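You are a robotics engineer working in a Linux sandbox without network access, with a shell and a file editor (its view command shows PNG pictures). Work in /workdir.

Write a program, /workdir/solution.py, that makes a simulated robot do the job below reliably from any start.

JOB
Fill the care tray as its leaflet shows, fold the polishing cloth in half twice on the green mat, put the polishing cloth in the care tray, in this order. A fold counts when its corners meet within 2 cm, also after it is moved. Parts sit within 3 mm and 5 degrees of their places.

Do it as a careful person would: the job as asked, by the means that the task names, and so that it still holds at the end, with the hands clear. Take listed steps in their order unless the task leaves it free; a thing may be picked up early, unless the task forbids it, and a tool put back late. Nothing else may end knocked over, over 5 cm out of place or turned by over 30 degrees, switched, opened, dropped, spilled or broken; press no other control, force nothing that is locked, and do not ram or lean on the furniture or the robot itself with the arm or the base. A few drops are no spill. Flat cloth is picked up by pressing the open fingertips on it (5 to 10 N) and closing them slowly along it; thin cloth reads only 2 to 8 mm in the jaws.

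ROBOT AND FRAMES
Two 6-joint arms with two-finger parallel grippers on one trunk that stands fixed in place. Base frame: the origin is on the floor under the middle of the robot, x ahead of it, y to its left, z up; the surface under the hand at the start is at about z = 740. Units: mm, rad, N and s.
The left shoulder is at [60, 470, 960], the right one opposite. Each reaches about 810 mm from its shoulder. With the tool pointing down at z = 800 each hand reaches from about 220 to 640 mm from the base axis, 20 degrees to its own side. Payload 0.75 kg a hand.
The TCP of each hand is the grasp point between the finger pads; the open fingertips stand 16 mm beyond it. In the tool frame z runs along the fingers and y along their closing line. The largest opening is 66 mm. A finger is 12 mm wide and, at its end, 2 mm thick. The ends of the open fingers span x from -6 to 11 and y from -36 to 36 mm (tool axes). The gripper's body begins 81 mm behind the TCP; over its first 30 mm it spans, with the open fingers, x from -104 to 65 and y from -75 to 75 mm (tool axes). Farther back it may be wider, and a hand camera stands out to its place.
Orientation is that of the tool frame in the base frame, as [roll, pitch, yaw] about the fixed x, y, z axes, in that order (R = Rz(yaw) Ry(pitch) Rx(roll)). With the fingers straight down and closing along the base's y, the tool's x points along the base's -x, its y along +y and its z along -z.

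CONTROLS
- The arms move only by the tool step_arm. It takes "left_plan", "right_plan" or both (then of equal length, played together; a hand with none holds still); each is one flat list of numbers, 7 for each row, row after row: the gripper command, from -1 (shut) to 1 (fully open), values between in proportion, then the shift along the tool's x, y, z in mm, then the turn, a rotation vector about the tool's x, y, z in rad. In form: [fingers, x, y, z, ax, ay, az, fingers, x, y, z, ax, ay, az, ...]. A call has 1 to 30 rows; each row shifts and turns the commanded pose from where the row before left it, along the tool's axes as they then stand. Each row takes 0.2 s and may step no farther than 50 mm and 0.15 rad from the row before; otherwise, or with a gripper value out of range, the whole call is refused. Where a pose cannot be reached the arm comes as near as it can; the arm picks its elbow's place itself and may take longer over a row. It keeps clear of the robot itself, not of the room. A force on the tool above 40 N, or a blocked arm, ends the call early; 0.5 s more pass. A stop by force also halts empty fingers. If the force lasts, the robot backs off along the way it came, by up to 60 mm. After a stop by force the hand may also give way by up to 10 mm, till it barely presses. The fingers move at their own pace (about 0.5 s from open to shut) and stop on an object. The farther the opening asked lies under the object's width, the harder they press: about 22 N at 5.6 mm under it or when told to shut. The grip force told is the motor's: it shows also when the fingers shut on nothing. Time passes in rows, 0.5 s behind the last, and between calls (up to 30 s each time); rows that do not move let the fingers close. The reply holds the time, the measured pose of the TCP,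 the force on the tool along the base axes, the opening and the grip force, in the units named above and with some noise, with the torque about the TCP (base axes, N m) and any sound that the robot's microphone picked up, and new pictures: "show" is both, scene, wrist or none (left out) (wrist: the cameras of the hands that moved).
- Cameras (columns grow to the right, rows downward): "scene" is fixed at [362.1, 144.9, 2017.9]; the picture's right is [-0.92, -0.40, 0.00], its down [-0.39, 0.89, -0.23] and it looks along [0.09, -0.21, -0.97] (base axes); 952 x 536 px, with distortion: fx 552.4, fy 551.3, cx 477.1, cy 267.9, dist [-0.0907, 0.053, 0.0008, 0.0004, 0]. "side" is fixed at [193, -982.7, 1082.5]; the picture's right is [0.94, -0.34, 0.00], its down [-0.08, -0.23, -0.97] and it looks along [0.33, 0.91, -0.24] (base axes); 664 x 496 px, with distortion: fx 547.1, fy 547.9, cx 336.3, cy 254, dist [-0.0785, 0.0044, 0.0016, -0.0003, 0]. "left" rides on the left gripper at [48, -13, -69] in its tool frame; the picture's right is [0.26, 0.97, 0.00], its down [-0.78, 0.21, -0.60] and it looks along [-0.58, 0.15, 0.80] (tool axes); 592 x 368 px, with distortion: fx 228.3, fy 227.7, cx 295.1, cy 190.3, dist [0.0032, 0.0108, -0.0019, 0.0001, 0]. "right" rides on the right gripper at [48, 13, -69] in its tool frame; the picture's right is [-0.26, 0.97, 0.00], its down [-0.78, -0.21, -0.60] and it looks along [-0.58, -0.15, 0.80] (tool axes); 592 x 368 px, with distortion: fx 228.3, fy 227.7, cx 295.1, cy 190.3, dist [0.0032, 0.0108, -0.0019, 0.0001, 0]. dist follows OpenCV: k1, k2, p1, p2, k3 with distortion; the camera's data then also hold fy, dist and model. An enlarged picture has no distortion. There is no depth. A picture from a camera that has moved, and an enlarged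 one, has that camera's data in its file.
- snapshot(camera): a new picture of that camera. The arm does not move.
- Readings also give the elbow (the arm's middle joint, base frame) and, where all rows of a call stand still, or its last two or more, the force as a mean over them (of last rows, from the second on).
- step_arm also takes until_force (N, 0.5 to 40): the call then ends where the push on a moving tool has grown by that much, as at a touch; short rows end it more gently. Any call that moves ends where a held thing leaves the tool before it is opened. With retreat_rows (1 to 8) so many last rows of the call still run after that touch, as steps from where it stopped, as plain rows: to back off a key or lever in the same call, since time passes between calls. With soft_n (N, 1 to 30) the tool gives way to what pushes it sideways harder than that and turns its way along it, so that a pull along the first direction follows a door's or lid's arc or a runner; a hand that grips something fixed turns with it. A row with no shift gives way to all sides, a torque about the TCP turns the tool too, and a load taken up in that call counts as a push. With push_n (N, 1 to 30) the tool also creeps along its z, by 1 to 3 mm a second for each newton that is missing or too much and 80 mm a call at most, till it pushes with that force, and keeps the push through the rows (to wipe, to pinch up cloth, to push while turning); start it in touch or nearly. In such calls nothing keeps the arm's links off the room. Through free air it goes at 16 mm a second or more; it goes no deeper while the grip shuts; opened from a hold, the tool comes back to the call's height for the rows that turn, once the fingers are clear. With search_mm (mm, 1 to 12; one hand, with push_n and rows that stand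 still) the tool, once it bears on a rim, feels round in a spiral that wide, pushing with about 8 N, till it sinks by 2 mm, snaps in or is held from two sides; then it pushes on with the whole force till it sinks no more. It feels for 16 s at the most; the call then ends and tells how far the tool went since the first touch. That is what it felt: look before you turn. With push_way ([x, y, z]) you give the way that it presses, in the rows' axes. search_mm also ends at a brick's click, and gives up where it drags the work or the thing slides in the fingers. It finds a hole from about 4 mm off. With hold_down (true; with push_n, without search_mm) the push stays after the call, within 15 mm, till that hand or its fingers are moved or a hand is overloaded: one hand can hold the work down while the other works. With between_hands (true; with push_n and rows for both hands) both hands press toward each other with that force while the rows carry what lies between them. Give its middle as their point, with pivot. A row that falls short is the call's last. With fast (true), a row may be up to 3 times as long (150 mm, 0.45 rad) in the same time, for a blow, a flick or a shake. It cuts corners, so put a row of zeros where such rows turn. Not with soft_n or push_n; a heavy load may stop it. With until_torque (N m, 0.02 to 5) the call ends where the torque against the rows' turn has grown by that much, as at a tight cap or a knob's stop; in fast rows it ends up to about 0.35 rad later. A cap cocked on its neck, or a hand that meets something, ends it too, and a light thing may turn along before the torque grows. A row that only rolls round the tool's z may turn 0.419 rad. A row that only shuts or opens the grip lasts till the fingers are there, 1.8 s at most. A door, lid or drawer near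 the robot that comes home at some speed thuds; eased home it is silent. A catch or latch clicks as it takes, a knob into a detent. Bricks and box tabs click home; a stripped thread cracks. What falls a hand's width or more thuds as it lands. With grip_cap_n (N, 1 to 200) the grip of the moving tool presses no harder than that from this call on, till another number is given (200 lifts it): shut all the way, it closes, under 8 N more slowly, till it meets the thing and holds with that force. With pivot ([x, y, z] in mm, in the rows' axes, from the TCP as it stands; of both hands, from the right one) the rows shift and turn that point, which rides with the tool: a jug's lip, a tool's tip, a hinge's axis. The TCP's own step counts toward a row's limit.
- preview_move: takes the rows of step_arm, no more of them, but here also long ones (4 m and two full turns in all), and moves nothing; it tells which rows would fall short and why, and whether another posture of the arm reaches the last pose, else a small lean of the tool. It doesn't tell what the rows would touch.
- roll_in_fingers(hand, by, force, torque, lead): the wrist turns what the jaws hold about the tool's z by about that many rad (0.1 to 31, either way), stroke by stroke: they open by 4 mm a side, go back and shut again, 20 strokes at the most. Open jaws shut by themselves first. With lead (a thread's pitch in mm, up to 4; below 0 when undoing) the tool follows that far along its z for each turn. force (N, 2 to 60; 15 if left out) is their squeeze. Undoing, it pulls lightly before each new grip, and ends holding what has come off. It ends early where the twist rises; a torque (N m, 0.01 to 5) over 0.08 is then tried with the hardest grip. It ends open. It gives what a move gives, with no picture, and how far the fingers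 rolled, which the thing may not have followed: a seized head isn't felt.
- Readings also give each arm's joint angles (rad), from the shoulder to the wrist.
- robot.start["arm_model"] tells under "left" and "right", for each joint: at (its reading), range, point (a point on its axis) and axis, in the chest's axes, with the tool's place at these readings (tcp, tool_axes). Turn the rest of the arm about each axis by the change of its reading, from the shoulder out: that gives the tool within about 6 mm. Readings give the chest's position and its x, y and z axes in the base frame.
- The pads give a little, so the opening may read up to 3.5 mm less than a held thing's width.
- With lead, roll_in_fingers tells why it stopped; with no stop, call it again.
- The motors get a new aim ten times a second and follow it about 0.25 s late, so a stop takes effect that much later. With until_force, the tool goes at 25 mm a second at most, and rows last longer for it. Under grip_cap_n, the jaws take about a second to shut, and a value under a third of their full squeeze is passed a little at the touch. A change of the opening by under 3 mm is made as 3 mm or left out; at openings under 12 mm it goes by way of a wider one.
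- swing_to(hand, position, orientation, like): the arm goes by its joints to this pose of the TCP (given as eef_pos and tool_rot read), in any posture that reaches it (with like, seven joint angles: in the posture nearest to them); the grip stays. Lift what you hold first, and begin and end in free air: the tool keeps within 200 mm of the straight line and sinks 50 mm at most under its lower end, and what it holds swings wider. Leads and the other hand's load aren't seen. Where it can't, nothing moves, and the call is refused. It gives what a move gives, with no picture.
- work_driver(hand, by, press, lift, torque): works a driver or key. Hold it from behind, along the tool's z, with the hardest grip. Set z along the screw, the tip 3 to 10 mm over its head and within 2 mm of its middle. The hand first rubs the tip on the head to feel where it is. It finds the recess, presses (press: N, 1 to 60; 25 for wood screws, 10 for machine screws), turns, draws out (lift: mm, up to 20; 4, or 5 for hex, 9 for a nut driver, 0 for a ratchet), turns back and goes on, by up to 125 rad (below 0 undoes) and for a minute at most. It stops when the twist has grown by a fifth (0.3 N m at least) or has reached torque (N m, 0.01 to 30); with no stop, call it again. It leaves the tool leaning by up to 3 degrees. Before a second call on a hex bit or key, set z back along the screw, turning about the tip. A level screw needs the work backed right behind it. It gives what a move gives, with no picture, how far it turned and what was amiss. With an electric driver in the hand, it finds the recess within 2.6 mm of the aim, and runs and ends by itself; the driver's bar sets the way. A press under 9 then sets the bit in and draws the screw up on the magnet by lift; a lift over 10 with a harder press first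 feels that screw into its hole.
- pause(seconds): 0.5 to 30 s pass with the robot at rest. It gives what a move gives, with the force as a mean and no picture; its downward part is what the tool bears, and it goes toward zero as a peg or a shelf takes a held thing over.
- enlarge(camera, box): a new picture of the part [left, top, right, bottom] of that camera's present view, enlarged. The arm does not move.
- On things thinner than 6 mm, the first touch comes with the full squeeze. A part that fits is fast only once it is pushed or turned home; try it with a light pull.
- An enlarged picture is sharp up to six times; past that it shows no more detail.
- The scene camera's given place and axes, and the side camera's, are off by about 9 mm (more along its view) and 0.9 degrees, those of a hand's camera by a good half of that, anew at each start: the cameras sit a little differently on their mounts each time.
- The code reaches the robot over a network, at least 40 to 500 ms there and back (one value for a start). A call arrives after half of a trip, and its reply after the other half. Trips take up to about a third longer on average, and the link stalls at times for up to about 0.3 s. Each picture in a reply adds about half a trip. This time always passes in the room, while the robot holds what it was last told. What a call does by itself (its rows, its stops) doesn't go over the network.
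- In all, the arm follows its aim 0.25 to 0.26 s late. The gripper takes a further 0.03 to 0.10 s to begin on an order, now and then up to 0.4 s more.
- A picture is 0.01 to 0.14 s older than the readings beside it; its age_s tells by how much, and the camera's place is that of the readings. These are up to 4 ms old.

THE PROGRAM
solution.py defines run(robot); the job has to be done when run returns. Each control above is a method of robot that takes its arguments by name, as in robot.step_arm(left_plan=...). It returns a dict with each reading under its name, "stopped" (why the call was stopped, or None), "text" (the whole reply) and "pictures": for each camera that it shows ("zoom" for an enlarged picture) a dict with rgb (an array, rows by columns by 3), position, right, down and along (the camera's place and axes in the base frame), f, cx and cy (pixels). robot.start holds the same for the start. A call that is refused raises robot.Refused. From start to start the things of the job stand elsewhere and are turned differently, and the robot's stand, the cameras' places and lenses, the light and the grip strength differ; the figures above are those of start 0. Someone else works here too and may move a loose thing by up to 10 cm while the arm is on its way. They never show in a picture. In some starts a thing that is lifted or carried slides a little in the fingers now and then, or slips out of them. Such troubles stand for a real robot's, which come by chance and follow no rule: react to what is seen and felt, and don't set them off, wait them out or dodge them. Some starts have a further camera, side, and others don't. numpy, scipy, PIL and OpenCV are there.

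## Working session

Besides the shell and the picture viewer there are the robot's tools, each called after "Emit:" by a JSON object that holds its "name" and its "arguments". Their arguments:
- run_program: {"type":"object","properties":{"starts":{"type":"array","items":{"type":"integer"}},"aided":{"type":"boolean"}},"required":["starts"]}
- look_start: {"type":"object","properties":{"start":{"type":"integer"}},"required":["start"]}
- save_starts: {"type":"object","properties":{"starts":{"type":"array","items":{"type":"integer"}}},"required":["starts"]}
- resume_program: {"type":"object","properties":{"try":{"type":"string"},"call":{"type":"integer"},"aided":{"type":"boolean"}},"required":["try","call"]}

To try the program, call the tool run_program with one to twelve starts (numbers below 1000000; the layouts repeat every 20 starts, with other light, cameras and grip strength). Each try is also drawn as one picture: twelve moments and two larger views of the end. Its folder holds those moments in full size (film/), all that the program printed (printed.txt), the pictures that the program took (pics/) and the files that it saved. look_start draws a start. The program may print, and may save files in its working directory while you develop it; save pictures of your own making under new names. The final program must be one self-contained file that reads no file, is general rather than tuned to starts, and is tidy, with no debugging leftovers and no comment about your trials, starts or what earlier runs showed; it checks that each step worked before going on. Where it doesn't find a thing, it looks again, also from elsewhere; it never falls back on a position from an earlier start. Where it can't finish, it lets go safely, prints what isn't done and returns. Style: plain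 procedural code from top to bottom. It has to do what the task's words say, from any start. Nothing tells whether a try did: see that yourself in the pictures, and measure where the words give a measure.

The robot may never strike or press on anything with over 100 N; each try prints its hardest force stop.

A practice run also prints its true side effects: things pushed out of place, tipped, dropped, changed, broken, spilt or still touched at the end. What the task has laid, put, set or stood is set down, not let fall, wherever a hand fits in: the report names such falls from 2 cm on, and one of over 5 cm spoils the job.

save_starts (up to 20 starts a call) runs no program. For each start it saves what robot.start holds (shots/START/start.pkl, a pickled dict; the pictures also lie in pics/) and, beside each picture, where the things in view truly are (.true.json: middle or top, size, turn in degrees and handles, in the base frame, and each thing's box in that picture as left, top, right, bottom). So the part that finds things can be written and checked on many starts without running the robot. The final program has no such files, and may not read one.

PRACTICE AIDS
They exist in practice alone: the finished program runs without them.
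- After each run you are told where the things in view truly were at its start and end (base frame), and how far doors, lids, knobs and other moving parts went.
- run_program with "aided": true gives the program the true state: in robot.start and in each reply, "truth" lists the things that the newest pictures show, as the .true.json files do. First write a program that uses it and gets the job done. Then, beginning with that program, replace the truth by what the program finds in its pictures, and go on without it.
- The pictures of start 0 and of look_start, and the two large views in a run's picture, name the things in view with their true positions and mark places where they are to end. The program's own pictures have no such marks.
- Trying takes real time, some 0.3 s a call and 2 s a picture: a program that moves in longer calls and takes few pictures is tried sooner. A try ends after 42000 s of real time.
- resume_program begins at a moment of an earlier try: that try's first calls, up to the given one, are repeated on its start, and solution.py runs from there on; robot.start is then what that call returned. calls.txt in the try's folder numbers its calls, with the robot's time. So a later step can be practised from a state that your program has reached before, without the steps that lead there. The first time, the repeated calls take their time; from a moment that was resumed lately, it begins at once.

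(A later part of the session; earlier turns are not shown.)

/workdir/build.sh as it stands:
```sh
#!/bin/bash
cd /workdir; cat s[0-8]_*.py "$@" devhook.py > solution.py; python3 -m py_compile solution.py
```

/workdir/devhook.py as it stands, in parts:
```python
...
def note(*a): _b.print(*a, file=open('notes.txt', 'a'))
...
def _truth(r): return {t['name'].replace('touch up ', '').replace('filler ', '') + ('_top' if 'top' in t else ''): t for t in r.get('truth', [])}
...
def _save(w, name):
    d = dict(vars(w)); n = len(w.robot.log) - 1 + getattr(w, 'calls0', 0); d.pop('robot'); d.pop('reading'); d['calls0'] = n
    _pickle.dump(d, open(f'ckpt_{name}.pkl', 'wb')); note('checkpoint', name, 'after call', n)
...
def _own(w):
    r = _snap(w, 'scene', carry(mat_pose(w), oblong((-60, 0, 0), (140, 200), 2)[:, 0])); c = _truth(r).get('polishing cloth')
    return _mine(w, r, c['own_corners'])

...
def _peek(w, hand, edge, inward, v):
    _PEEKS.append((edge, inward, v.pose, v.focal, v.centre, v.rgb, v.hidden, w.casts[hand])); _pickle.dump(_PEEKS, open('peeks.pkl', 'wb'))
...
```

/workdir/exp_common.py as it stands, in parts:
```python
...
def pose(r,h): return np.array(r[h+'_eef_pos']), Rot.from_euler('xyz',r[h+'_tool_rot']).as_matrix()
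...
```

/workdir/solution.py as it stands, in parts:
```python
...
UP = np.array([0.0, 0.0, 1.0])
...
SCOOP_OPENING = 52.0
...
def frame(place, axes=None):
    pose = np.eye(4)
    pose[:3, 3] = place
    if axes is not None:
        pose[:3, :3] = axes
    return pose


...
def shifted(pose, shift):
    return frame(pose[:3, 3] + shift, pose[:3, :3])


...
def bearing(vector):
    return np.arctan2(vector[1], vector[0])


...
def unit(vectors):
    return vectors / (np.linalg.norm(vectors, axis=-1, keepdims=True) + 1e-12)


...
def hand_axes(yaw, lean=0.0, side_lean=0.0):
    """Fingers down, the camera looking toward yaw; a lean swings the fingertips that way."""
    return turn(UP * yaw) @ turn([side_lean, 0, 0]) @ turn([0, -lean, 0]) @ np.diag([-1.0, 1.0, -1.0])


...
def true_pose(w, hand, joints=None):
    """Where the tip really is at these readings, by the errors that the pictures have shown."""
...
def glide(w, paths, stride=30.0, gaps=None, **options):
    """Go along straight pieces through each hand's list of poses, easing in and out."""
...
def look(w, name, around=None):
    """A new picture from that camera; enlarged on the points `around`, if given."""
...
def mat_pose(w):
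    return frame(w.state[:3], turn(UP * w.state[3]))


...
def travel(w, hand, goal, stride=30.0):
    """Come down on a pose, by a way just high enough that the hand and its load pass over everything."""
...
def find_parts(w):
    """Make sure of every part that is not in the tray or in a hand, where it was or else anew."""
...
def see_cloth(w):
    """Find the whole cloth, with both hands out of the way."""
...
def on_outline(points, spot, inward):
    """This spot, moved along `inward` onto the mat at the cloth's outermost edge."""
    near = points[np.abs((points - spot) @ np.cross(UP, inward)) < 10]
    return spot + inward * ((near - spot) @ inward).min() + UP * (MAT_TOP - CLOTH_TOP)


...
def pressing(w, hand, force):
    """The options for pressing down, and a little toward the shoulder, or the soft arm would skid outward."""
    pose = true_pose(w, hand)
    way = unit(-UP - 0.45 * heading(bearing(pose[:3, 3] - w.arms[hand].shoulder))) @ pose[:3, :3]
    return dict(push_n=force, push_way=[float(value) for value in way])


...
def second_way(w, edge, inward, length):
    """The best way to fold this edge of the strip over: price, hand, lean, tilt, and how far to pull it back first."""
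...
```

```bash
cd /workdir; cat q20full.py; cat devhook.py; cat d71.py; sed -n 1,156p s0_head.py
```

```text
_begin, _persist = begin, persist
def begin(robot):
    w = _begin(robot); m = _truth(robot.start).get('green mat_top'); w.true_mat = m['top'] if m else None; w.step_no = 0
    return w
def persist(w, step, *arguments, **kw):
    _persist(w, step, *arguments, **kw); w.step_no += 1; _save(w, f'step{w.step_no}')
def run(robot):
    w = begin(robot); persist(w, survey)
    find_parts(w); w.step_no = 8
    persist(w, change_cloth, fold_first, "flat", "folded once")
    persist(w, change_cloth, fold_second, "folded once", "folded twice")
    persist(w, square_cloth)
    persist(w, change_cloth, stow_cloth, "folded twice", "in the tray")


# ================================================================ development only
import pickle as _pickle, time as _time, traceback as _tb
np.set_printoptions(precision=2, suppress=True, linewidth=170)
import builtins as _b
def note(*a): _b.print(*a, file=open('notes.txt', 'a'))
class _Logger:
    def __init__(s, robot):
        s._r = robot; s.start = robot.start; s.Refused = robot.Refused; s.log = [('start', {}, s._pack(robot.start))]
    def _pack(s, r):
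        d = dict(r); d['pictures'] = {}
        for c, p in (r.get('pictures') or {}).items():
            p = dict(p); p['png'] = cv2.imencode('.png', p.pop('rgb')[:, :, ::-1], [cv2.IMWRITE_PNG_COMPRESSION, 1])[1]; d['pictures'][c] = p
        return d
    def __getattr__(s, name):
        def f(**kw):
            r = getattr(s._r, name)(**kw)
            if r.get('stopped') and 'as was asked' not in r['stopped']: note('   !!', len(s.log), r['stopped'][:110])
            s.log.append((name, kw, s._pack(r))); return r
        return f
def _truth(r): return {t['name'].replace('touch up ', '').replace('filler ', '') + ('_top' if 'top' in t else ''): t for t in r.get('truth', [])}
_run = run
def run(robot):
    if getattr(robot, 'replaying', False) is True: return _run(robot)
    lg = _Logger(robot); t = _time.process_time()
    try: _run(lg)
    except Exception: _tb.print_exc()
    finally:
        _pickle.dump(lg.log, open('log.pkl', 'wb')); print('cpu', round(_time.process_time() - t, 1))
def _save(w, name):
    d = dict(vars(w)); n = len(w.robot.log) - 1 + getattr(w, 'calls0', 0); d.pop('robot'); d.pop('reading'); d['calls0'] = n
    _pickle.dump(d, open(f'ckpt_{name}.pkl', 'wb')); note('checkpoint', name, 'after call', n)
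def _load(robot, run, name):
    import glob
    w = SimpleNamespace(**_pickle.load(open(glob.glob(f'/workdir/runs/{run}/ckpt_{name}.pkl')[0], 'rb')))
    w.robot, w.reading = robot, robot.start
    for a in w.arms.values(): vars(a).setdefault('holds', None); vars(a).setdefault('held', None); vars(a).setdefault('load', 0.0); vars(a).setdefault('barred', []); vars(a).setdefault('trail', [])
    for v in w.lenses.values(): vars(v).setdefault('size', np.array(v.hidden.shape[::-1]))
    vars(w).setdefault('first_look', w.lenses['scene']); vars(w).setdefault('scooped_again', False); vars(w).setdefault('casts', {}); vars(w).setdefault('misses', [])
    return w
def _snap(w, cam='scene', around=None):
    if around is None: return call(w, 'snapshot', camera=cam)
    v = make_view(w.sidepic, cam) if cam == 'side' else w.lenses[cam]
    v.pose = v.told
    px = project(v, around); size = np.array(v.rgb.shape[1::-1]); half = size / 2 * np.clip((np.ptp(px, axis=0) / size).max(), 1 / 6, 0.9)
    mid = np.clip((px.min(0) + px.max(0)) / 2, half, size - half)
    return call(w, 'enlarge', camera=cam, box=[float(x) for x in np.r_[mid - half, mid + half]])
def _state(w, hands=HANDS):
    return ' '.join(f"{h[0]}: p{true_pose(w, h)[:3, 3].round(1)} F{np.array(w.reading[h + '_force'])} gap {w.reading[h + '_finger_gap']} {w.reading[h + '_finger_force']}" for h in hands)
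def _mine(w, r, p):
    m = _truth(r).get('green mat_top'); w.true_mat = m['top'] if m else w.true_mat
    return carry(mat_pose(w), np.array(p, float) - w.true_mat + [0, 0, 2])
def _corners(w, tag=''):
    r = _snap(w, 'scene', carry(mat_pose(w), oblong((0, -100, 0), (200, 330), 2)[:, 0])); c = _truth(r).get('polishing cloth')
    if c is None: note(tag, 'cloth not seen'); return None
    C = _mine(w, r, c['own_corners']); w.hull = _mine(w, r, c['corners']); note(tag, C.round().astype(int).tolist(), 'hull', w.hull[:, :2].round().astype(int).tolist(), c['top_z'], c['lies_open']); return C
def _side(w):
    if w.sidepic is not None: _snap(w, 'side', carry(mat_pose(w), oblong((0, -100, 50), (200, 200), 2)[:, 0]))

def _last_truth(w):
    for _, _, r in w.robot.log[::-1]:
        if r.get('pictures'): return r
def _judge(w, tag, snap=False):
    if 'truth' not in w.robot.start: return
    if snap: _snap(w, 'scene', carry(mat_pose(w), oblong((0, 0, 0), (200, 220), 2)[:, 0]))
    r = _last_truth(w); c = _truth(r).get('polishing cloth')
    if c is None: note(tag, 'cloth not seen'); return
    C = _mine(w, r, c['own_corners']); d = lambda a, b: (C[a] - C[b]).round().astype(int).tolist(); n = lambda a, b: round(float(np.linalg.norm(C[a] - C[b])))
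    if tag == 'FOLD1': note(tag, 'gaps', n(0, 3), n(1, 2), d(0, 3), d(1, 2), 'top', c['top_z'])
    else: note(tag, 'worst', max(n(a, b) for a in range(4) for b in range(a)), 'from FR: NR', d(1, 2), 'NL', d(0, 2), 'FL', d(3, 2), 'top', c['top_z'])
    if tag == 'BAY': note('   hull in bay', (carry(np.linalg.inv(tray_pose(w)), _mine(w, r, c['corners']))[:, :2] - [BAY_MIDDLE, 0]).round().tolist())
def _hang(w):
    if 'truth' not in w.robot.start: return
    r = _snap(w, 'scene', carry(mat_pose(w), oblong((0, 0, 80), (200, 220), 2)[:, 0])); c = _truth(r).get('polishing cloth')
    if c is None: return
    C = _mine(w, r, c['own_corners']); note('   HANG near, far', [round(true_pose(w, h)[2, 3] - C[k, 2]) for h, k in (('left', 0), ('left', 3), ('right', 1), ('right', 2))])
def _fake(w):
    w.seated = list(PARTS); w.parts = {n: hole_pose(w, n) for n in PARTS}
    for _, _, r in w.robot.log:
        m = _truth(r).get('green mat_top')
        if m: w.true_mat = m['top']

def _film(w, hand):
    if not getattr(w, 'film', False): return
    p = true_pose(w, hand)[:3, 3]; note('   film', _state(w, [hand]))
    _snap(w, 'side', np.array([p + (x, y, z) for x in (-110, 110) for y in (-60, 60) for z in (min(-90, 730 - p[2]), 50)])); _snap(w, hand); _judge(w, '   now')
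def _sidepic(w):
    import json
    d = json.load(open('/workdir/runs/033_start12/pics/000_side.json')); L = _pickle.load(open('/workdir/runs/033_start12/log.pkl', 'rb'))
    p = dict(L[0][2]['pictures']['side']); p['rgb'] = cv2.imdecode(p['png'], 1); w.sidepic = p; w.film = True

def _start_no():
    import os
    return int(os.getcwd().split('start')[-1].split('_')[0])
def _own(w):
    r = _snap(w, 'scene', carry(mat_pose(w), oblong((-60, 0, 0), (140, 200), 2)[:, 0])); c = _truth(r).get('polishing cloth')
    return _mine(w, r, c['own_corners'])

def _close0(w, hand):
    if getattr(w, 'close', False): look(w, hand, carry(true_pose(w, hand), [(x, y, 0) for x in (-25, 25) for y in (-45, 45)]))

_PEEKS = []
def _peek(w, hand, edge, inward, v):
    _PEEKS.append((edge, inward, v.pose, v.focal, v.centre, v.rgb, v.hidden, w.casts[hand])); _pickle.dump(_PEEKS, open('peeks.pkl', 'wb'))
def _shot(w, hand):
    look(w, hand, carry(true_pose(w, hand), [(x, y, z) for x in (-25, 25) for y in (-70, 70) for z in (-10, 40)]))
def _limit(w):
    T = _truth(w.robot.start); m = w.true_mat; lim = 99
    for n, t in T.items():
        if n in PARTS and t['centre'][0] < m[0] + 25 + max(0, 467 - m[0]) - 30 + t['size'][0] / 2: lim = min(lim, t['centre'][1] - t['size'][0] / 2 - 5 - (m[1] + 150))
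    w.pull_limit = lim; note('pull limit', lim)

_RIDGES = []
def _ridge(w, hand):
    v = look(w, hand, carry(true_pose(w, hand), [(x, y, 0) for x in (-10, 35) for y in (-30, 30)]))
    _RIDGES.append((hand, true_pose(w, hand), v.pose, v.focal, v.centre, cv2.imencode('.png', v.rgb)[1], np.packbits(v.hidden), w.casts[hand])); _pickle.dump(_RIDGES, open('ridges.pkl', 'wb'))

_CORN = []
def _keep_corner(w, v, corner, tag):
    r = _last_truth(w); c = _truth(r).get('polishing cloth') if r else None
    C = carry(np.linalg.inv(corner), _mine(w, r, c['own_corners'])) if c else None
    _CORN.append(dict(tag=tag, kind='y90', corner=corner, pose=v.pose, focal=v.focal, centre=v.centre, png=cv2.imencode('.png', v.rgb)[1], hidden=np.packbits(v.hidden), cast=w.casts[v.name], C=C))
    _pickle.dump(_CORN, open('corn.pkl', 'wb'))
    if c: note('   corner', C[:, :2].round().astype(int).tolist())

if '_close' not in globals(): _close = _close0

class _Hybrid:
    """Replays the logged replies of calls first+1..last, then hands over to the robot."""
    def __init__(s, robot, run, first, last):
        L = _pickle.load(open(f'/workdir/runs/{run}/log.pkl', 'rb')); s._r, s.Refused, s.log = robot, robot.Refused, robot.log
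        un = lambda r: dict(r, pictures={c: dict(p, rgb=cv2.imdecode(p['png'], 1)[:, :, ::-1]) for c, p in r['pictures'].items()})
        s.todo = [(n, un(r)) for n, _, r in L[first + 1:last + 1]]; s.start = dict(un(L[first][2]), truth=L[0][2].get('truth', []))
    def __getattr__(s, name):
        def f(**kw):
            if s.todo:
                n, r = s.todo.pop(0); assert n == name, (n, name); return r
            return getattr(s._r, name)(**kw)
        return f
def _hybrid(robot, run, step):
    import re as _re
    w = _load(robot, run, step); L = _pickle.load(open(f'/workdir/runs/{run}/log.pkl', 'rb'))
    last = min(range(w.calls0, len(L)), key=lambda k: abs(L[k][2].get('time_s', -1e9) - robot.start['time_s'])); note('hybrid', w.calls0, last)
    w.robot = _Hybrid(robot, run, w.calls0, last); w.reading = next(L[k][2] for k in range(w.calls0, 0, -1) if 'left_eef_pos' in L[k][2])
    return w

_make_view = make_view
def make_view(picture, name):
    v = _make_view(picture, name); v.rgb = np.ascontiguousarray(picture["rgb"][:, :, :3]); return v
# geometry of each 2-layer scoop against the truth
import glob,re,sys,pickle,numpy as np
from types import SimpleNamespace
G={}; exec(''.join(open(f).read() for f in sorted(glob.glob('s[0-6]_*.py'))),G); globals().update(G)
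rows=[]
for d in sorted(sum([glob.glob(f'runs/{r}_start*') for r in sys.argv[1:]],[])):
    try: t=open(d+'/notes.txt').read(); L=pickle.load(open(d+'/log.pkl','rb'))
    except: continue
    if 'fold 2:' not in t: continue
    ck=re.findall(r'checkpoint (\w+) after call (\d+)',t[:t.index('fold 2:')])
    if not ck: continue
    w=SimpleNamespace(**pickle.load(open(f'{d}/ckpt_{ck[-1][0]}.pkl','rb'))); k0=int(ck[-1][1])
    if k0>=len(L): continue
    hand=re.search(r'fold 2: (\w+)',t)[1]
    ks=[k for k in range(k0,len(L)) if L[k][1].get('push_n')==9.0]
    if not ks: continue
    k=ks[0]; cor=lambda r:[np.array(x['own_corners']) for x in r.get('truth',[]) if x['name']=='polishing cloth']
    C=[cor(r)[0] for n,kw,r in L[k0-3:k] if r['pictures'] and cor(r)][-1]
    C=carry(mat_pose(w),C-w.true_mat+[0,0,2])
    inw=unit((C[2]-C[3])*[1,1,0]); al=np.cross(UP,inw)
    out=[]
    for j in (k-1,k):
        w.reading=L[j][2]; o,i=fingertips(w,hand,inw); P=true_pose(w,hand)
        out.append(f"x {(o-C[3])@al+72:5.1f} {(i-C[3])@al+72:5.1f} d {(o-C[0])@inw:5.1f} {(i-C[0])@inw:5.1f} F {np.round(np.array(w.reading[hand+'_force'])@np.c_[al,inw,UP]).astype(int)}")
    b=t[t.index('fold 2:'):]; lf=re.search(r'lifted (\S+)',b); f2=re.search(r'FOLD2 worst (\d+)',b)
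    rows.append((float(lf[1]) if lf else 99,f"{d[5:8]}_{d[-3:]} {hand[0]} N-F {(C[0]-C[3])@al:4.1f} {(C[0]-C[3])@inw:4.1f} | {' | '.join(out)} | lean {np.degrees(np.arcsin(P[:3,2]@al)):.1f} l {lf and lf[1]} -> {f2 and f2[1]}"))
for _,r in sorted(rows): print(r)
"""Fill the care tray, fold the polishing cloth twice and lay it in the tray.

Lengths are in mm. A pose is a 4 x 4 matrix in the base frame. A hand's pose is that of its
tip frame: the tool's axes, with the origin midway between the two fingertips.
"""
import re
from types import SimpleNamespace

import cv2
import numpy as np
from scipy import ndimage
from scipy.spatial import cKDTree
from scipy.spatial.transform import Rotation

HANDS = ("left", "right")
SIDE = {"left": 1, "right": -1}
UP = np.array([0.0, 0.0, 1.0])
ANY_TURN = np.radians(np.arange(0, 360, 15))

# The robot.
TIP = np.array([3.8, 0.0, 16.0])            # the tip frame's origin, from the TCP
OPEN = 66.0
TRUNK_FRONT = 190.0                         # a wrist has to stay ahead of this
HAND_BODY = [((-30, 30), (-75, 75), (-97, -108)),               # x, y and z ranges of the fingers' rail,
             ((38, 66), (-32, 32), (-76, -100)),                # the camera
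             ((-110, -30), (-40, 40), (-112, -123))]            # and the motor
FINGER = [(0, -5, 5, 0, 2), (-43, -22, 15, 4.5, 23), (-52, -26, 21, 5, 27),     # sections: z, x range, y range
          (-64, -30, 24, 6, 27), (-97, -25, 15, 8, 27)]
MOVING_JOINTS = [0, 1, 3, 4, 5, 6]
FRICTION = np.radians([0.14, 0.05, 0.42, 0.18, 0.22, 0.18])     # how far a joint trails its aim,
LOAD_FRICTION = np.radians([0.0, 0.48, 0.0, 0.0, 0.0, 0.0])     # how much more for a lever of 300 mm,
DROOP = np.radians([0.0, 0.62, 0.53, 0.4, 0.4, 0.0])            # and its sag for that lever

# The bench. Heights count from the bench top, places in the tray from the tray's middle.
BENCH_Z = 740.0
MAT_HALF, MAT_TOP, CLOTH_TOP = (175.0, 180.0), 2.0, 3.6
TRAY_HALF, TRAY_TOP, TRAY_FLOOR, TRAY_WALL = (165.0, 106.0), 30.0, 4.0, 6.0
INSERT_TOP, INSERT_END, HOLE_DEPTH = 22.0, -48.0, 16.0
BAY_MIDDLE = 56.0
CLEARANCE = 0.7

# The cloth.
CLOTH_SIZE = 288.0
PINCH_INSET = 22.0                          # how far inside its side edges the flat cloth is pinched
PINCH_OPENINGS = (38.5, 41.0, 46.0)
LAYER = 0.7                                 # the thickness of a layer of cloth under a fingertip
SCOOP_DEPTHS = {2: 35.5, 4: 38.0}           # how far inside their edge so many layers are pinned for a scoop
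SCOOP_OPENING = 52.0
NEAREST_CREASE = 322.0                      # the first crease lies at least that far ahead of the robot
FIRST_FOLD = [                              # the hands' way over the mat: x, height, tilt in degrees, slack
    (10, 155, 0, 0), (0, 125, 10, 0), (-60, 75, 26, 0), (-110, 30, 32, 0), (-145, 12, 32, 0), (-145, 12, 32, 4),
    (-150, 130, 0, -10)]

# The parts, in the leaflet's order. Round ones are stacks of (colour, from height, to height,
# lower radius, upper radius); the sticks are boxes. "hole" is the place shown on the leaflet,
# "width" what goes into that hole, and "grips" the heights at which the fingertips may hold.
PARTS = {
    "polish tin": dict(hole=(-121, 66), width=50, height=36, grips=(31,), stack=[
        ("green", 0, 26, 25, 25), ("grey", 26, 35, 25.5, 25.5), ("white", 35, 35.1, 25.5, 25.5)]),
    "wax brush": dict(hole=(-136, 4), width=24, height=82, grips=(34, 50), stack=[
        ("wood", 0, 30, 10.8, 12), ("wood", 30, 44, 12, 11), ("grey", 44, 56, 11, 11),
        ("black", 56, 76, 10, 13.3), ("black", 76, 82, 13.3, 10.5)]),
    "oil bottle": dict(hole=(-73, 20), width=32, height=88.4, grips=(42, 54), stack=[
        ("amber", 0, 3, 14.5, 16), ("amber", 3, 60, 16, 16), ("amber", 60, 72, 16, 9.5),
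        ("white", 72, 87.4, 9.7, 9.7), ("white", 87.4, 88.4, 9.7, 8.7)]),
    "beech pen": dict(hole=(-69, -35), width=16, height=96, grips=(48, 74), stack=[
        ("labelled", 0, 62, 8, 8), ("beech", 62, 94.5, 8.5, 8.5), ("beech", 94.5, 96, 8.5, 7.6)]),
    "white pen": dict(hole=(-69, -80), width=16, height=96, grips=(48, 74), stack=[
        ("labelled", 0, 62, 8, 8), ("white", 62, 94.5, 8.5, 8.5), ("white", 94.5, 96, 8.5, 7.6)]),
    "beech stick": dict(hole=(-124, -36), box=(8, 12), width=24, height=60, grips=(40, 51), colour="beech"),
    "white stick": dict(hole=(-124, -80), box=(8, 12), width=24, height=60, grips=(40, 51), colour="white"),
}
STAND = dict(box=(20, 60), height=22, colour="wood")

# Colours as (brightness, red over green, blue over green) in logs, against the mat, and their spread.
COLOURS = {
    "white": ((0.38, 0.24, 0.07), (0.2, 0.05, 0.06)), "beech": ((0.16, 0.56, -0.19), (0.26, 0.085, 0.08)),
    "amber": ((-0.25, 0.64, -0.25), (0.2, 0.11, 0.18)), "wood": ((0.1, 0.4, -0.17), (0.26, 0.045, 0.06)),
    "black": ((-0.36, 0.32, 0.05), (0.25, 0.05, 0.06)), "green": ((-0.28, -0.11, -0.05), (0.18, 0.1, 0.07)),
}

# Where the unknowns lie in the vector that the pictures refine. The first four are the mat's x, y, z and yaw.
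TRAY, SCENE = slice(4, 7), slice(7, 13)
ARM = {"left": slice(13, 37), "right": slice(37, 61)}
UNKNOWNS = 61
SLACK_SPREAD = np.r_[[0.5] * 3, np.radians([0.12] * 3)]


class Stuck(Exception):
    """The job cannot go on."""


class Setback(Exception):
    """A step did not work: lift the hands, look again and repeat it."""


# ---------------------------------------------------------------- geometry

def turn(vector):
    return cv2.Rodrigues(np.asarray(vector, float))[0]


def turn_of(matrix):
    return Rotation.from_matrix(matrix).as_rotvec()


def frame(place, axes=None):
    pose = np.eye(4)
    pose[:3, 3] = place
    if axes is not None:
        pose[:3, :3] = axes
    return pose


def carry(pose, points):
    return np.asarray(points, float) @ pose[:3, :3].T + pose[:3, 3]


def shifted(pose, shift):
    return frame(pose[:3, 3] + shift, pose[:3, :3])


def nudged(pose, twist):
    return frame(pose[:3, 3] + twist[:3], turn(twist[3:]) @ pose[:3, :3])


def difference(pose, start):
    return np.r_[pose[:3, 3] - start[:3, 3], turn_of(pose[:3, :3] @ start[:3, :3].T)]


def heading(angle):
    return np.array([np.cos(angle), np.sin(angle), 0.0])


def bearing(vector):
    return np.arctan2(vector[1], vector[0])


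def wrap(angle, period=2 * np.pi):
    return (angle + period / 2) % period - period / 2


def unit(vectors):
    return vectors / (np.linalg.norm(vectors, axis=-1, keepdims=True) + 1e-12)


def squared_up(matrix):
    u, _, v = np.linalg.svd(matrix)
    return u @ v


def hand_axes(yaw, lean=0.0, side_lean=0.0):
    """Fingers down, the camera looking toward yaw; a lean swings the fingertips that way."""
    return turn(UP * yaw) @ turn([side_lean, 0, 0]) @ turn([0, -lean, 0]) @ np.diag([-1.0, 1.0, -1.0])
```

```bash
cd /workdir; cat s1_arm.py; python3 d71.py 2>&1 | tail -50
```

```text
# ---------------------------------------------------------------- the arms

def make_arm(start, hand):
    model = start["arm_model"][hand]
    chest = frame(start["chest position"], squared_up(np.array(start["chest axes"]).T))
    tool = chest @ frame(model["tcp"], squared_up(np.array(model["tool_axes"]).T))
    points = carry(chest, model["point"])[MOVING_JOINTS]
    return SimpleNamespace(
        at=np.array(model["at"])[MOVING_JOINTS], limits=np.array(model["range"])[MOVING_JOINTS],
        points=points, axes=unit(np.array(model["axis"])[MOVING_JOINTS] @ chest[:3, :3].T),
        tip=tool @ frame(TIP), shoulder=points[1], lead=np.zeros(6), gap=OPEN, lens=None, last_look=None,
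        holds=None, held=None, load=0.0, trail=[], barred=[])


def chain(arm, joints):
    """The tip's pose at these joint angles, with each joint's point and axis."""
    pose, points, axes = np.eye(4), [], []
    for point, axis, angle in zip(arm.points, arm.axes, joints - arm.at):
        points.append(carry(pose, point))
        axes.append(pose[:3, :3] @ axis)
        rotation = turn(axis * angle)
        pose = pose @ frame(point - rotation @ point, rotation)
    return pose @ arm.tip, np.array(points), np.array(axes)


def joint_twists(pose, points, axes):
    return np.vstack([np.cross(axes, pose[:3, 3] - points).T, axes.T])


def levers(pose, points, axes):
    """The lever of the weight about each joint, in units of 300 mm."""
    weights = np.array([points[4]] * 3 + [pose[:3, 3]] * 3)
    return (np.cross(weights - points, -UP) * axes).sum(1) / 300


def solve_joints(arm, goal, joints, true_pose=None):
    scale = np.array([1, 1, 1, 200, 200, 200.0])
    for _ in range(25):
        pose, points, axes = chain(arm, joints)
        error = difference(goal, true_pose(joints) if true_pose else pose) * scale
        if np.abs(error).max() < 0.01:
            break
        twists = joint_twists(pose, points, axes) * scale[:, None]
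        step = np.linalg.solve(twists.T @ twists + 25 * np.eye(6), twists.T @ error)
        joints = joints + step * min(1, 0.4 / np.abs(step).max())
    return joints


def read_pose(w, hand):
    axes = Rotation.from_euler("xyz", w.reading[hand + "_tool_rot"]).as_matrix()
    return frame(w.reading[hand + "_eef_pos"], axes) @ frame(TIP)


def read_joints(w, hand):
    return solve_joints(w.arms[hand], read_pose(w, hand), np.array(w.reading[hand + "_joint angles"])[MOVING_JOINTS])


def true_pose(w, hand, joints=None):
    """Where the tip really is at these readings, by the errors that the pictures have shown."""
    arm, errors = w.arms[hand], w.state[ARM[hand]]
    joints = read_joints(w, hand) if joints is None else joints
    bend = np.r_[0, errors[6:8], 0, errors[8], 0] * levers(*chain(arm, joints))
    pose = shifted(chain(arm, joints + errors[:6] + bend)[0], errors[9:12])
    return nudged(pose @ nudged(np.eye(4), errors[12:18]), errors[18:24])


def error_twists(w, hand, joints):
    """How the tip's true pose changes with each of that arm's errors."""
    pose, points, axes = chain(w.arms[hand], joints)
    twists = joint_twists(pose, points, axes)
    bends = (twists * levers(pose, points, axes))[:, [1, 2, 4]]
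    return np.hstack([twists, bends, np.eye(6)[:, :3], np.kron(np.eye(2), pose[:3, :3]), np.eye(6)])


def reach_to_spare(w, hand, pose, twisted=False):
    """How far the arm is from being stretched out at this pose; -1 if its wrist could not take it.

    The forearm may roll by more than a right angle only if `twisted` allows it."""
    arm = w.arms[hand]
    if any(np.linalg.norm(difference(pose, barred) * [1, 1, 0, 250, 250, 250]) < 60 for barred in arm.barred):
        return -1
    upper, fore, tool = np.linalg.norm(np.diff(np.vstack([arm.points[[1, 2, 4]], arm.tip[:3, 3]]), axis=0), axis=1)
    to_wrist = pose[:3, 3] - tool * pose[:3, 2] - arm.shoulder
    span, out = np.linalg.norm(to_wrist), heading(bearing(to_wrist))
    if not 190 < span < upper + fore or to_wrist @ out < 150 or to_wrist[0] + arm.shoulder[0] < TRUNK_FRONT:
        return -1
    slope = np.arcsin(to_wrist[2] / span) - np.arccos((span ** 2 + fore ** 2 - upper ** 2) / (2 * span * fore))
    forearm = out * np.cos(slope) + UP * np.sin(slope)
    hinge, bend = unit(np.cross(forearm, pose[:3, 2])), np.arccos(forearm @ pose[:3, 2])
    least_bend, least_hinge = (0.2, -0.9) if twisted else (0.3, 0)
    fits = least_bend < bend < 1.9 and hinge @ np.cross(UP, out) > least_hinge and hinge @ pose[:3, 1] > -0.88
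    return upper + fore - span if fits else -1


def within_reach(w, hand, pose):
    return reach_to_spare(w, hand, pose) > 12


def call(w, control, **arguments):
    reply = getattr(w.robot, control)(**arguments)
    if "left_eef_pos" in reply:
        w.reading = reply
    return reply


def aim_of(arm, joints, lead):
    """The TCP pose to ask for so that the soft joints come to rest at these angles."""
    return chain(arm, joints + lead - DROOP * levers(*chain(arm, joints)))[0] @ frame(-TIP)


def friction(arm, joints):
    return FRICTION + LOAD_FRICTION * np.abs(levers(*chain(arm, joints)))


def joints_for(w, hand, pose, near):
    return solve_joints(w.arms[hand], pose, near, lambda angles: true_pose(w, hand, angles))


def plan_rows(w, hand, poses, gaps, presses):
    """Rows that lead the tip through these true poses; for each, the joints' aim and their run one way.

    In free air each joint is aimed ahead by its friction. A pressing hand would only skid from that."""
    arm, joints, rows, states = w.arms[hand], read_joints(w, hand), [], []
    lead, run = arm.lead, np.zeros(6)
    aim = aim_of(arm, joints, lead)
    for pose, gap in zip(poses, gaps):
        following = joints_for(w, hand, pose, joints)
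        change, band = following - joints, friction(arm, following)
        lead = lead if presses else np.clip(lead + 3 * change, -band, band)
        run = np.where(run * change < 0, change, run + change)
        step = np.linalg.inv(aim) @ aim_of(arm, following, lead)
        shift, rotation = step[:3, 3], turn_of(step[:3, :3])
        share = min(1, 49 / (np.linalg.norm(shift) + 1e-9), 0.148 / (np.linalg.norm(rotation) + 1e-9))
        rows += [float(value) for value in (2 * gap / OPEN - 1, *(shift * share), *(rotation * share))]
        aim, joints = aim @ frame(shift * share, turn(rotation * share)), following
        states.append((joints + lead, run, float(gap)))
    return rows, states


def note_lead(w, hand, aimed, run):
    """A joint that has been running trails its aim by its friction; one that stuck, by what is read."""
    joints = read_joints(w, hand)
    band = friction(w.arms[hand], joints)
    stuck = np.clip(aimed - joints, -1.5 * band, 1.5 * band)
    w.arms[hand].lead = np.where(np.abs(run) > 0.7 * band + np.radians(0.3), np.sign(run) * band, stuck)


def check_grip(w, hand):
    arm = w.arms[hand]
    if w.reading[hand + "_finger_gap"] < 0.4 * arm.load:
        name, arm.holds, arm.load = arm.holds, None, 0.0
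        if name:
            w.parts[name] = frame([*(true_pose(w, hand) @ arm.held)[:2, 3], bench_z(w)])
        raise Setback(f"the {name or 'cloth'} slipped out of the {hand} hand")


def play(w, tracks, gaps=None, **options):
    """Move through the poses of each hand's track, one a row. Returns whether a touch ended the move.

    A call that presses begins with a few still rows, in which the push builds up."""
    count, done, presses = len(next(iter(tracks.values()))), 0, "push_n" in options
    gaps = {hand: np.broadcast_to((gaps or {}).get(hand, w.arms[hand].gap), count) for hand in tracks}
    while done < count:
        size = count - done if count - done <= 30 else min(30, (count - done + 1) // 2)
        rows = ([done] * 4 * presses + list(range(done, done + size)))[:30]
        plans = {hand: plan_rows(w, hand, [track[k] for k in rows], gaps[hand][rows], presses)
                 for hand, track in tracks.items()}
        reply = call(w, "step_arm", show="none", **{hand + "_plan": plans[hand][0] for hand in plans}, **options)
        stopped, short = reply["stopped"], re.search(r"out of reach.*?row (\d+)", reply["text"])
        row = re.search(r"row (\d+)", stopped or "") or short
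        if short: note('   !! short', len(w.robot.log), reply['text'][short.start():][:140])  # DEV
        last = int(np.clip(int(row[1]) if row else len(rows), 1, len(rows))) - 1
        for hand, (_, states) in plans.items():
            aimed, run, w.arms[hand].gap = states[last]
            w.arms[hand].trail += tracks[hand][done:rows[last] + 1]
            note_lead(w, hand, aimed, run)
        for hand in tracks:
            check_grip(w, hand)
        if stopped and "left the tool" not in stopped and not presses:
            if "until_force" in options:
                return True
            raise Setback(stopped)
        done = rows[last] + 1
        for hand in tracks if short and done == count else ():
            if np.linalg.norm((true_pose(w, hand) - tracks[hand][-1])[:3, 3]) > 15:
                w.arms[hand].barred.append(tracks[hand][-1])
                raise Setback(f"a pose was out of the {hand} hand's reach")
    return False


def glide(w, paths, stride=30.0, gaps=None, **options):
    """Go along straight pieces through each hand's list of poses, easing in and out."""
    paths = {hand: [true_pose(w, hand)] + list(poses) for hand, poses in paths.items()}
    steps = {hand: [difference(b, a) for a, b in zip(poses, poses[1:])] for hand, poses in paths.items()}
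    lengths = np.max([[max(np.linalg.norm(step[:3]) / stride, np.linalg.norm(step[3:]) / 0.1, 1e-6) for step in own]
                      for own in steps.values()], axis=0)
    marks = np.r_[0, np.cumsum(lengths)]
    pace = np.ones(int(np.ceil(marks[-1])) + (2 if marks[-1] > 1.5 else 0))
    pace[[0, -1]] = 0.4
    along = np.cumsum(pace) / pace.sum() * marks[-1]
    pieces = np.clip(np.searchsorted(marks, along) - 1, 0, len(lengths) - 1)
    shares = (along - marks[pieces]) / lengths[pieces]
    tracks = {hand: [nudged(paths[hand][k], steps[hand][k] * share) for k, share in zip(pieces, shares)]
              for hand in paths}
    return play(w, tracks, gaps, **options)


def set_gap(w, gaps, **options):
    """Take each hand's fingers through its list of openings, one a row, while the arms stand still."""
    plans = {hand + "_plan": [float(value) for gap in series for value in (2 * gap / OPEN - 1, 0, 0, 0, 0, 0, 0)]
             for hand, series in gaps.items()}
    if call(w, "step_arm", show="none", **plans, **options)["stopped"]:
        call(w, "step_arm", show="none", **{name: plan[-7:] * 3 for name, plan in plans.items()})
    for hand, series in gaps.items():
        w.arms[hand].gap, w.arms[hand].load = float(series[-1]), 0.0


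def park_pose(w, hand):
    return frame(w.arms[hand].shoulder + [200, 110 * SIDE[hand], 30], hand_axes(0.0))
```

```bash
cd /workdir; mkdir -p bak108; cp s[0-7]_*.py bak108/; cat > q25.py <<'EOF'

def drag2(w, hand, pose, shift):
    w.arms[hand].gap = 0.0
    travel(w, hand, shifted(pose, UP * 22))
    glide(w, {hand: [shifted(pose, UP * 14)]}, 4)
    glide(w, {hand: [pose]}, 3, until_force=3)
    first = true_pose(w, hand)
    goal, stroke = true_pose(w, hand)[:3, 3] + shift, shift + 4 * unit(shift) + 2 * mat_pose(w)[:3, 0]
    for _ in range(3):
        glide(w, {hand: [shifted(true_pose(w, hand), stroke)]}, 3, **pressing(w, hand, 2.0))
        note('   combed', hand, shift.round(), (true_pose(w, hand) - first)[:3, 3].round(1), 'z', round(first[2, 3] - pose[2, 3], 1))
        stroke = (goal - true_pose(w, hand)[:3, 3]) * [1, 1, 0]
        if stroke @ unit(shift) < 2.5:
            break
    glide(w, {hand: [shifted(true_pose(w, hand), UP * 30)]}, 8)
def comb(w):
    corners, points = see_cloth(w)
    C0 = _own(w)
    inward = unit(corners[2] - corners[3])
    edge = on_outline(points, corners[[0, 3]].mean(0), inward)
    goal = on_outline(points, corners[[1, 2]].mean(0), -inward)
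    _, hand, lean, tilt, pull = second_way(w, edge, inward, (goal - edge) @ inward)
    axes = hand_axes(bearing(inward) + np.pi / 2, np.radians(lean))
    def shot():
        w.arms[hand].gap = SCOOP_OPENING
        travel(w, hand, frame(edge + inward * 12 + UP * 25, axes))
        _peek(w, hand, edge, inward, look(w, hand, np.array([edge + (x, y, 0) for x in (-50, 60) for y in (-50, 20)])))
    shot()
    drag2(w, hand, frame(edge + inward * 22, axes), inward * 6)
    shot()
    see_cloth(w); C1 = _own(w)
    note('COMB NL NR FR FL moved', (C1 - C0)[:, :2].round(1).tolist(), 'FL-NL', (C0[3] - C0[0])[:2].round(1), '->', (C1[3] - C1[0])[:2].round(1))
_begin, _persist = begin, persist
def begin(robot):
    w = _begin(robot); m = _truth(robot.start).get('green mat_top'); w.true_mat = m['top'] if m else None; w.step_no = 0
    return w
def persist(w, step, *arguments, **kw):
    _persist(w, step, *arguments, **kw); w.step_no += 1; _save(w, f'step{w.step_no}')
def run(robot):
    w = begin(robot); persist(w, survey)
    find_parts(w); w.step_no = 8
    persist(w, change_cloth, fold_first, "flat", "folded once")
    persist(w, comb)
    persist(w, change_cloth, fold_second, "folded once", "folded twice")
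    persist(w, square_cloth)
    persist(w, change_cloth, stow_cloth, "folded twice", "in the tray")
EOF
./build.sh q25.py; grep -n "def travel" -A40 solution.py | head -70
```

```text
1151:def travel(w, hand, goal, stride=30.0):
1152-    """Come down on a pose, by a way just high enough that the hand and its load pass over everything."""
1153-    points, way = moving_points(w, hand), way_between(w, hand, true_pose(w, hand), shifted(goal, UP * 20))
1154-    lows = [carry(pose, points)[:, 2].min() - bench_z(w) for pose in way]
1155-    for level in range(22, 220, 10):
1156-        lifted = [shifted(pose, UP * max(0, level - low)) for pose, low in zip(way, lows)]
1157-        if all(room_around(w, carry(pose, points)) > 16 for pose in lifted):
1158-            break
1159-    glide(w, {hand: lifted + [goal]}, stride)
1160-
1161-
1162-def park(w, hand):
1163-    if np.linalg.norm(difference(park_pose(w, hand), true_pose(w, hand))[:3]) > 60:
1164-        travel(w, hand, park_pose(w, hand), 45)
1165-
1166-
1167-def rise(w, hand, height):
1168-    """Go straight up till the tip is that far above the bench."""
1169-    pose = true_pose(w, hand)
1170-    if pose[2, 3] < bench_z(w) + height - 5:
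1171-        glide(w, {hand: [shifted(pose, UP * (bench_z(w) + height - pose[2, 3]))]}, 18)
1172-
1173-
1174-# ---------------------------------------------------------------- choosing how to hold a part
1175-# A hold is the part's pose in the tip frame.
1176-
1177-def like_places(name, pose, price=0.0):
1178-    """This pose with the part turned about its height in every way that leaves it as it was."""
1179-    return [(price, pose @ frame(0, turn(UP * angle))) for angle in ANY_TURN[::12 if "box" in PARTS[name] else 1]]
1180-
1181-
1182-def standing_places(name, spot):
1183-    """Ways to stand a part on this spot. A stick is best turned so that it faces both arms."""
1184-    weight = 8 if "box" in PARTS[name] else 0
1185-    return [(weight * abs(wrap(yaw - np.pi / 4, np.pi / 2)), frame(spot, turn(UP * yaw))) for yaw in ANY_TURN]
1186-
1187-
1188-def lying_places(w, hand, name, spot):
1189-    """Ways to lay a part on this spot, best with its top toward that arm, which can then stand it up."""
1190-    toward_arm = bearing(w.arms[hand].shoulder - spot)
1191-    angles = [(abs(wrap(bearing(pose[:3, 2]) - toward_arm)), pose) for pose in lying(name, spot)]
```

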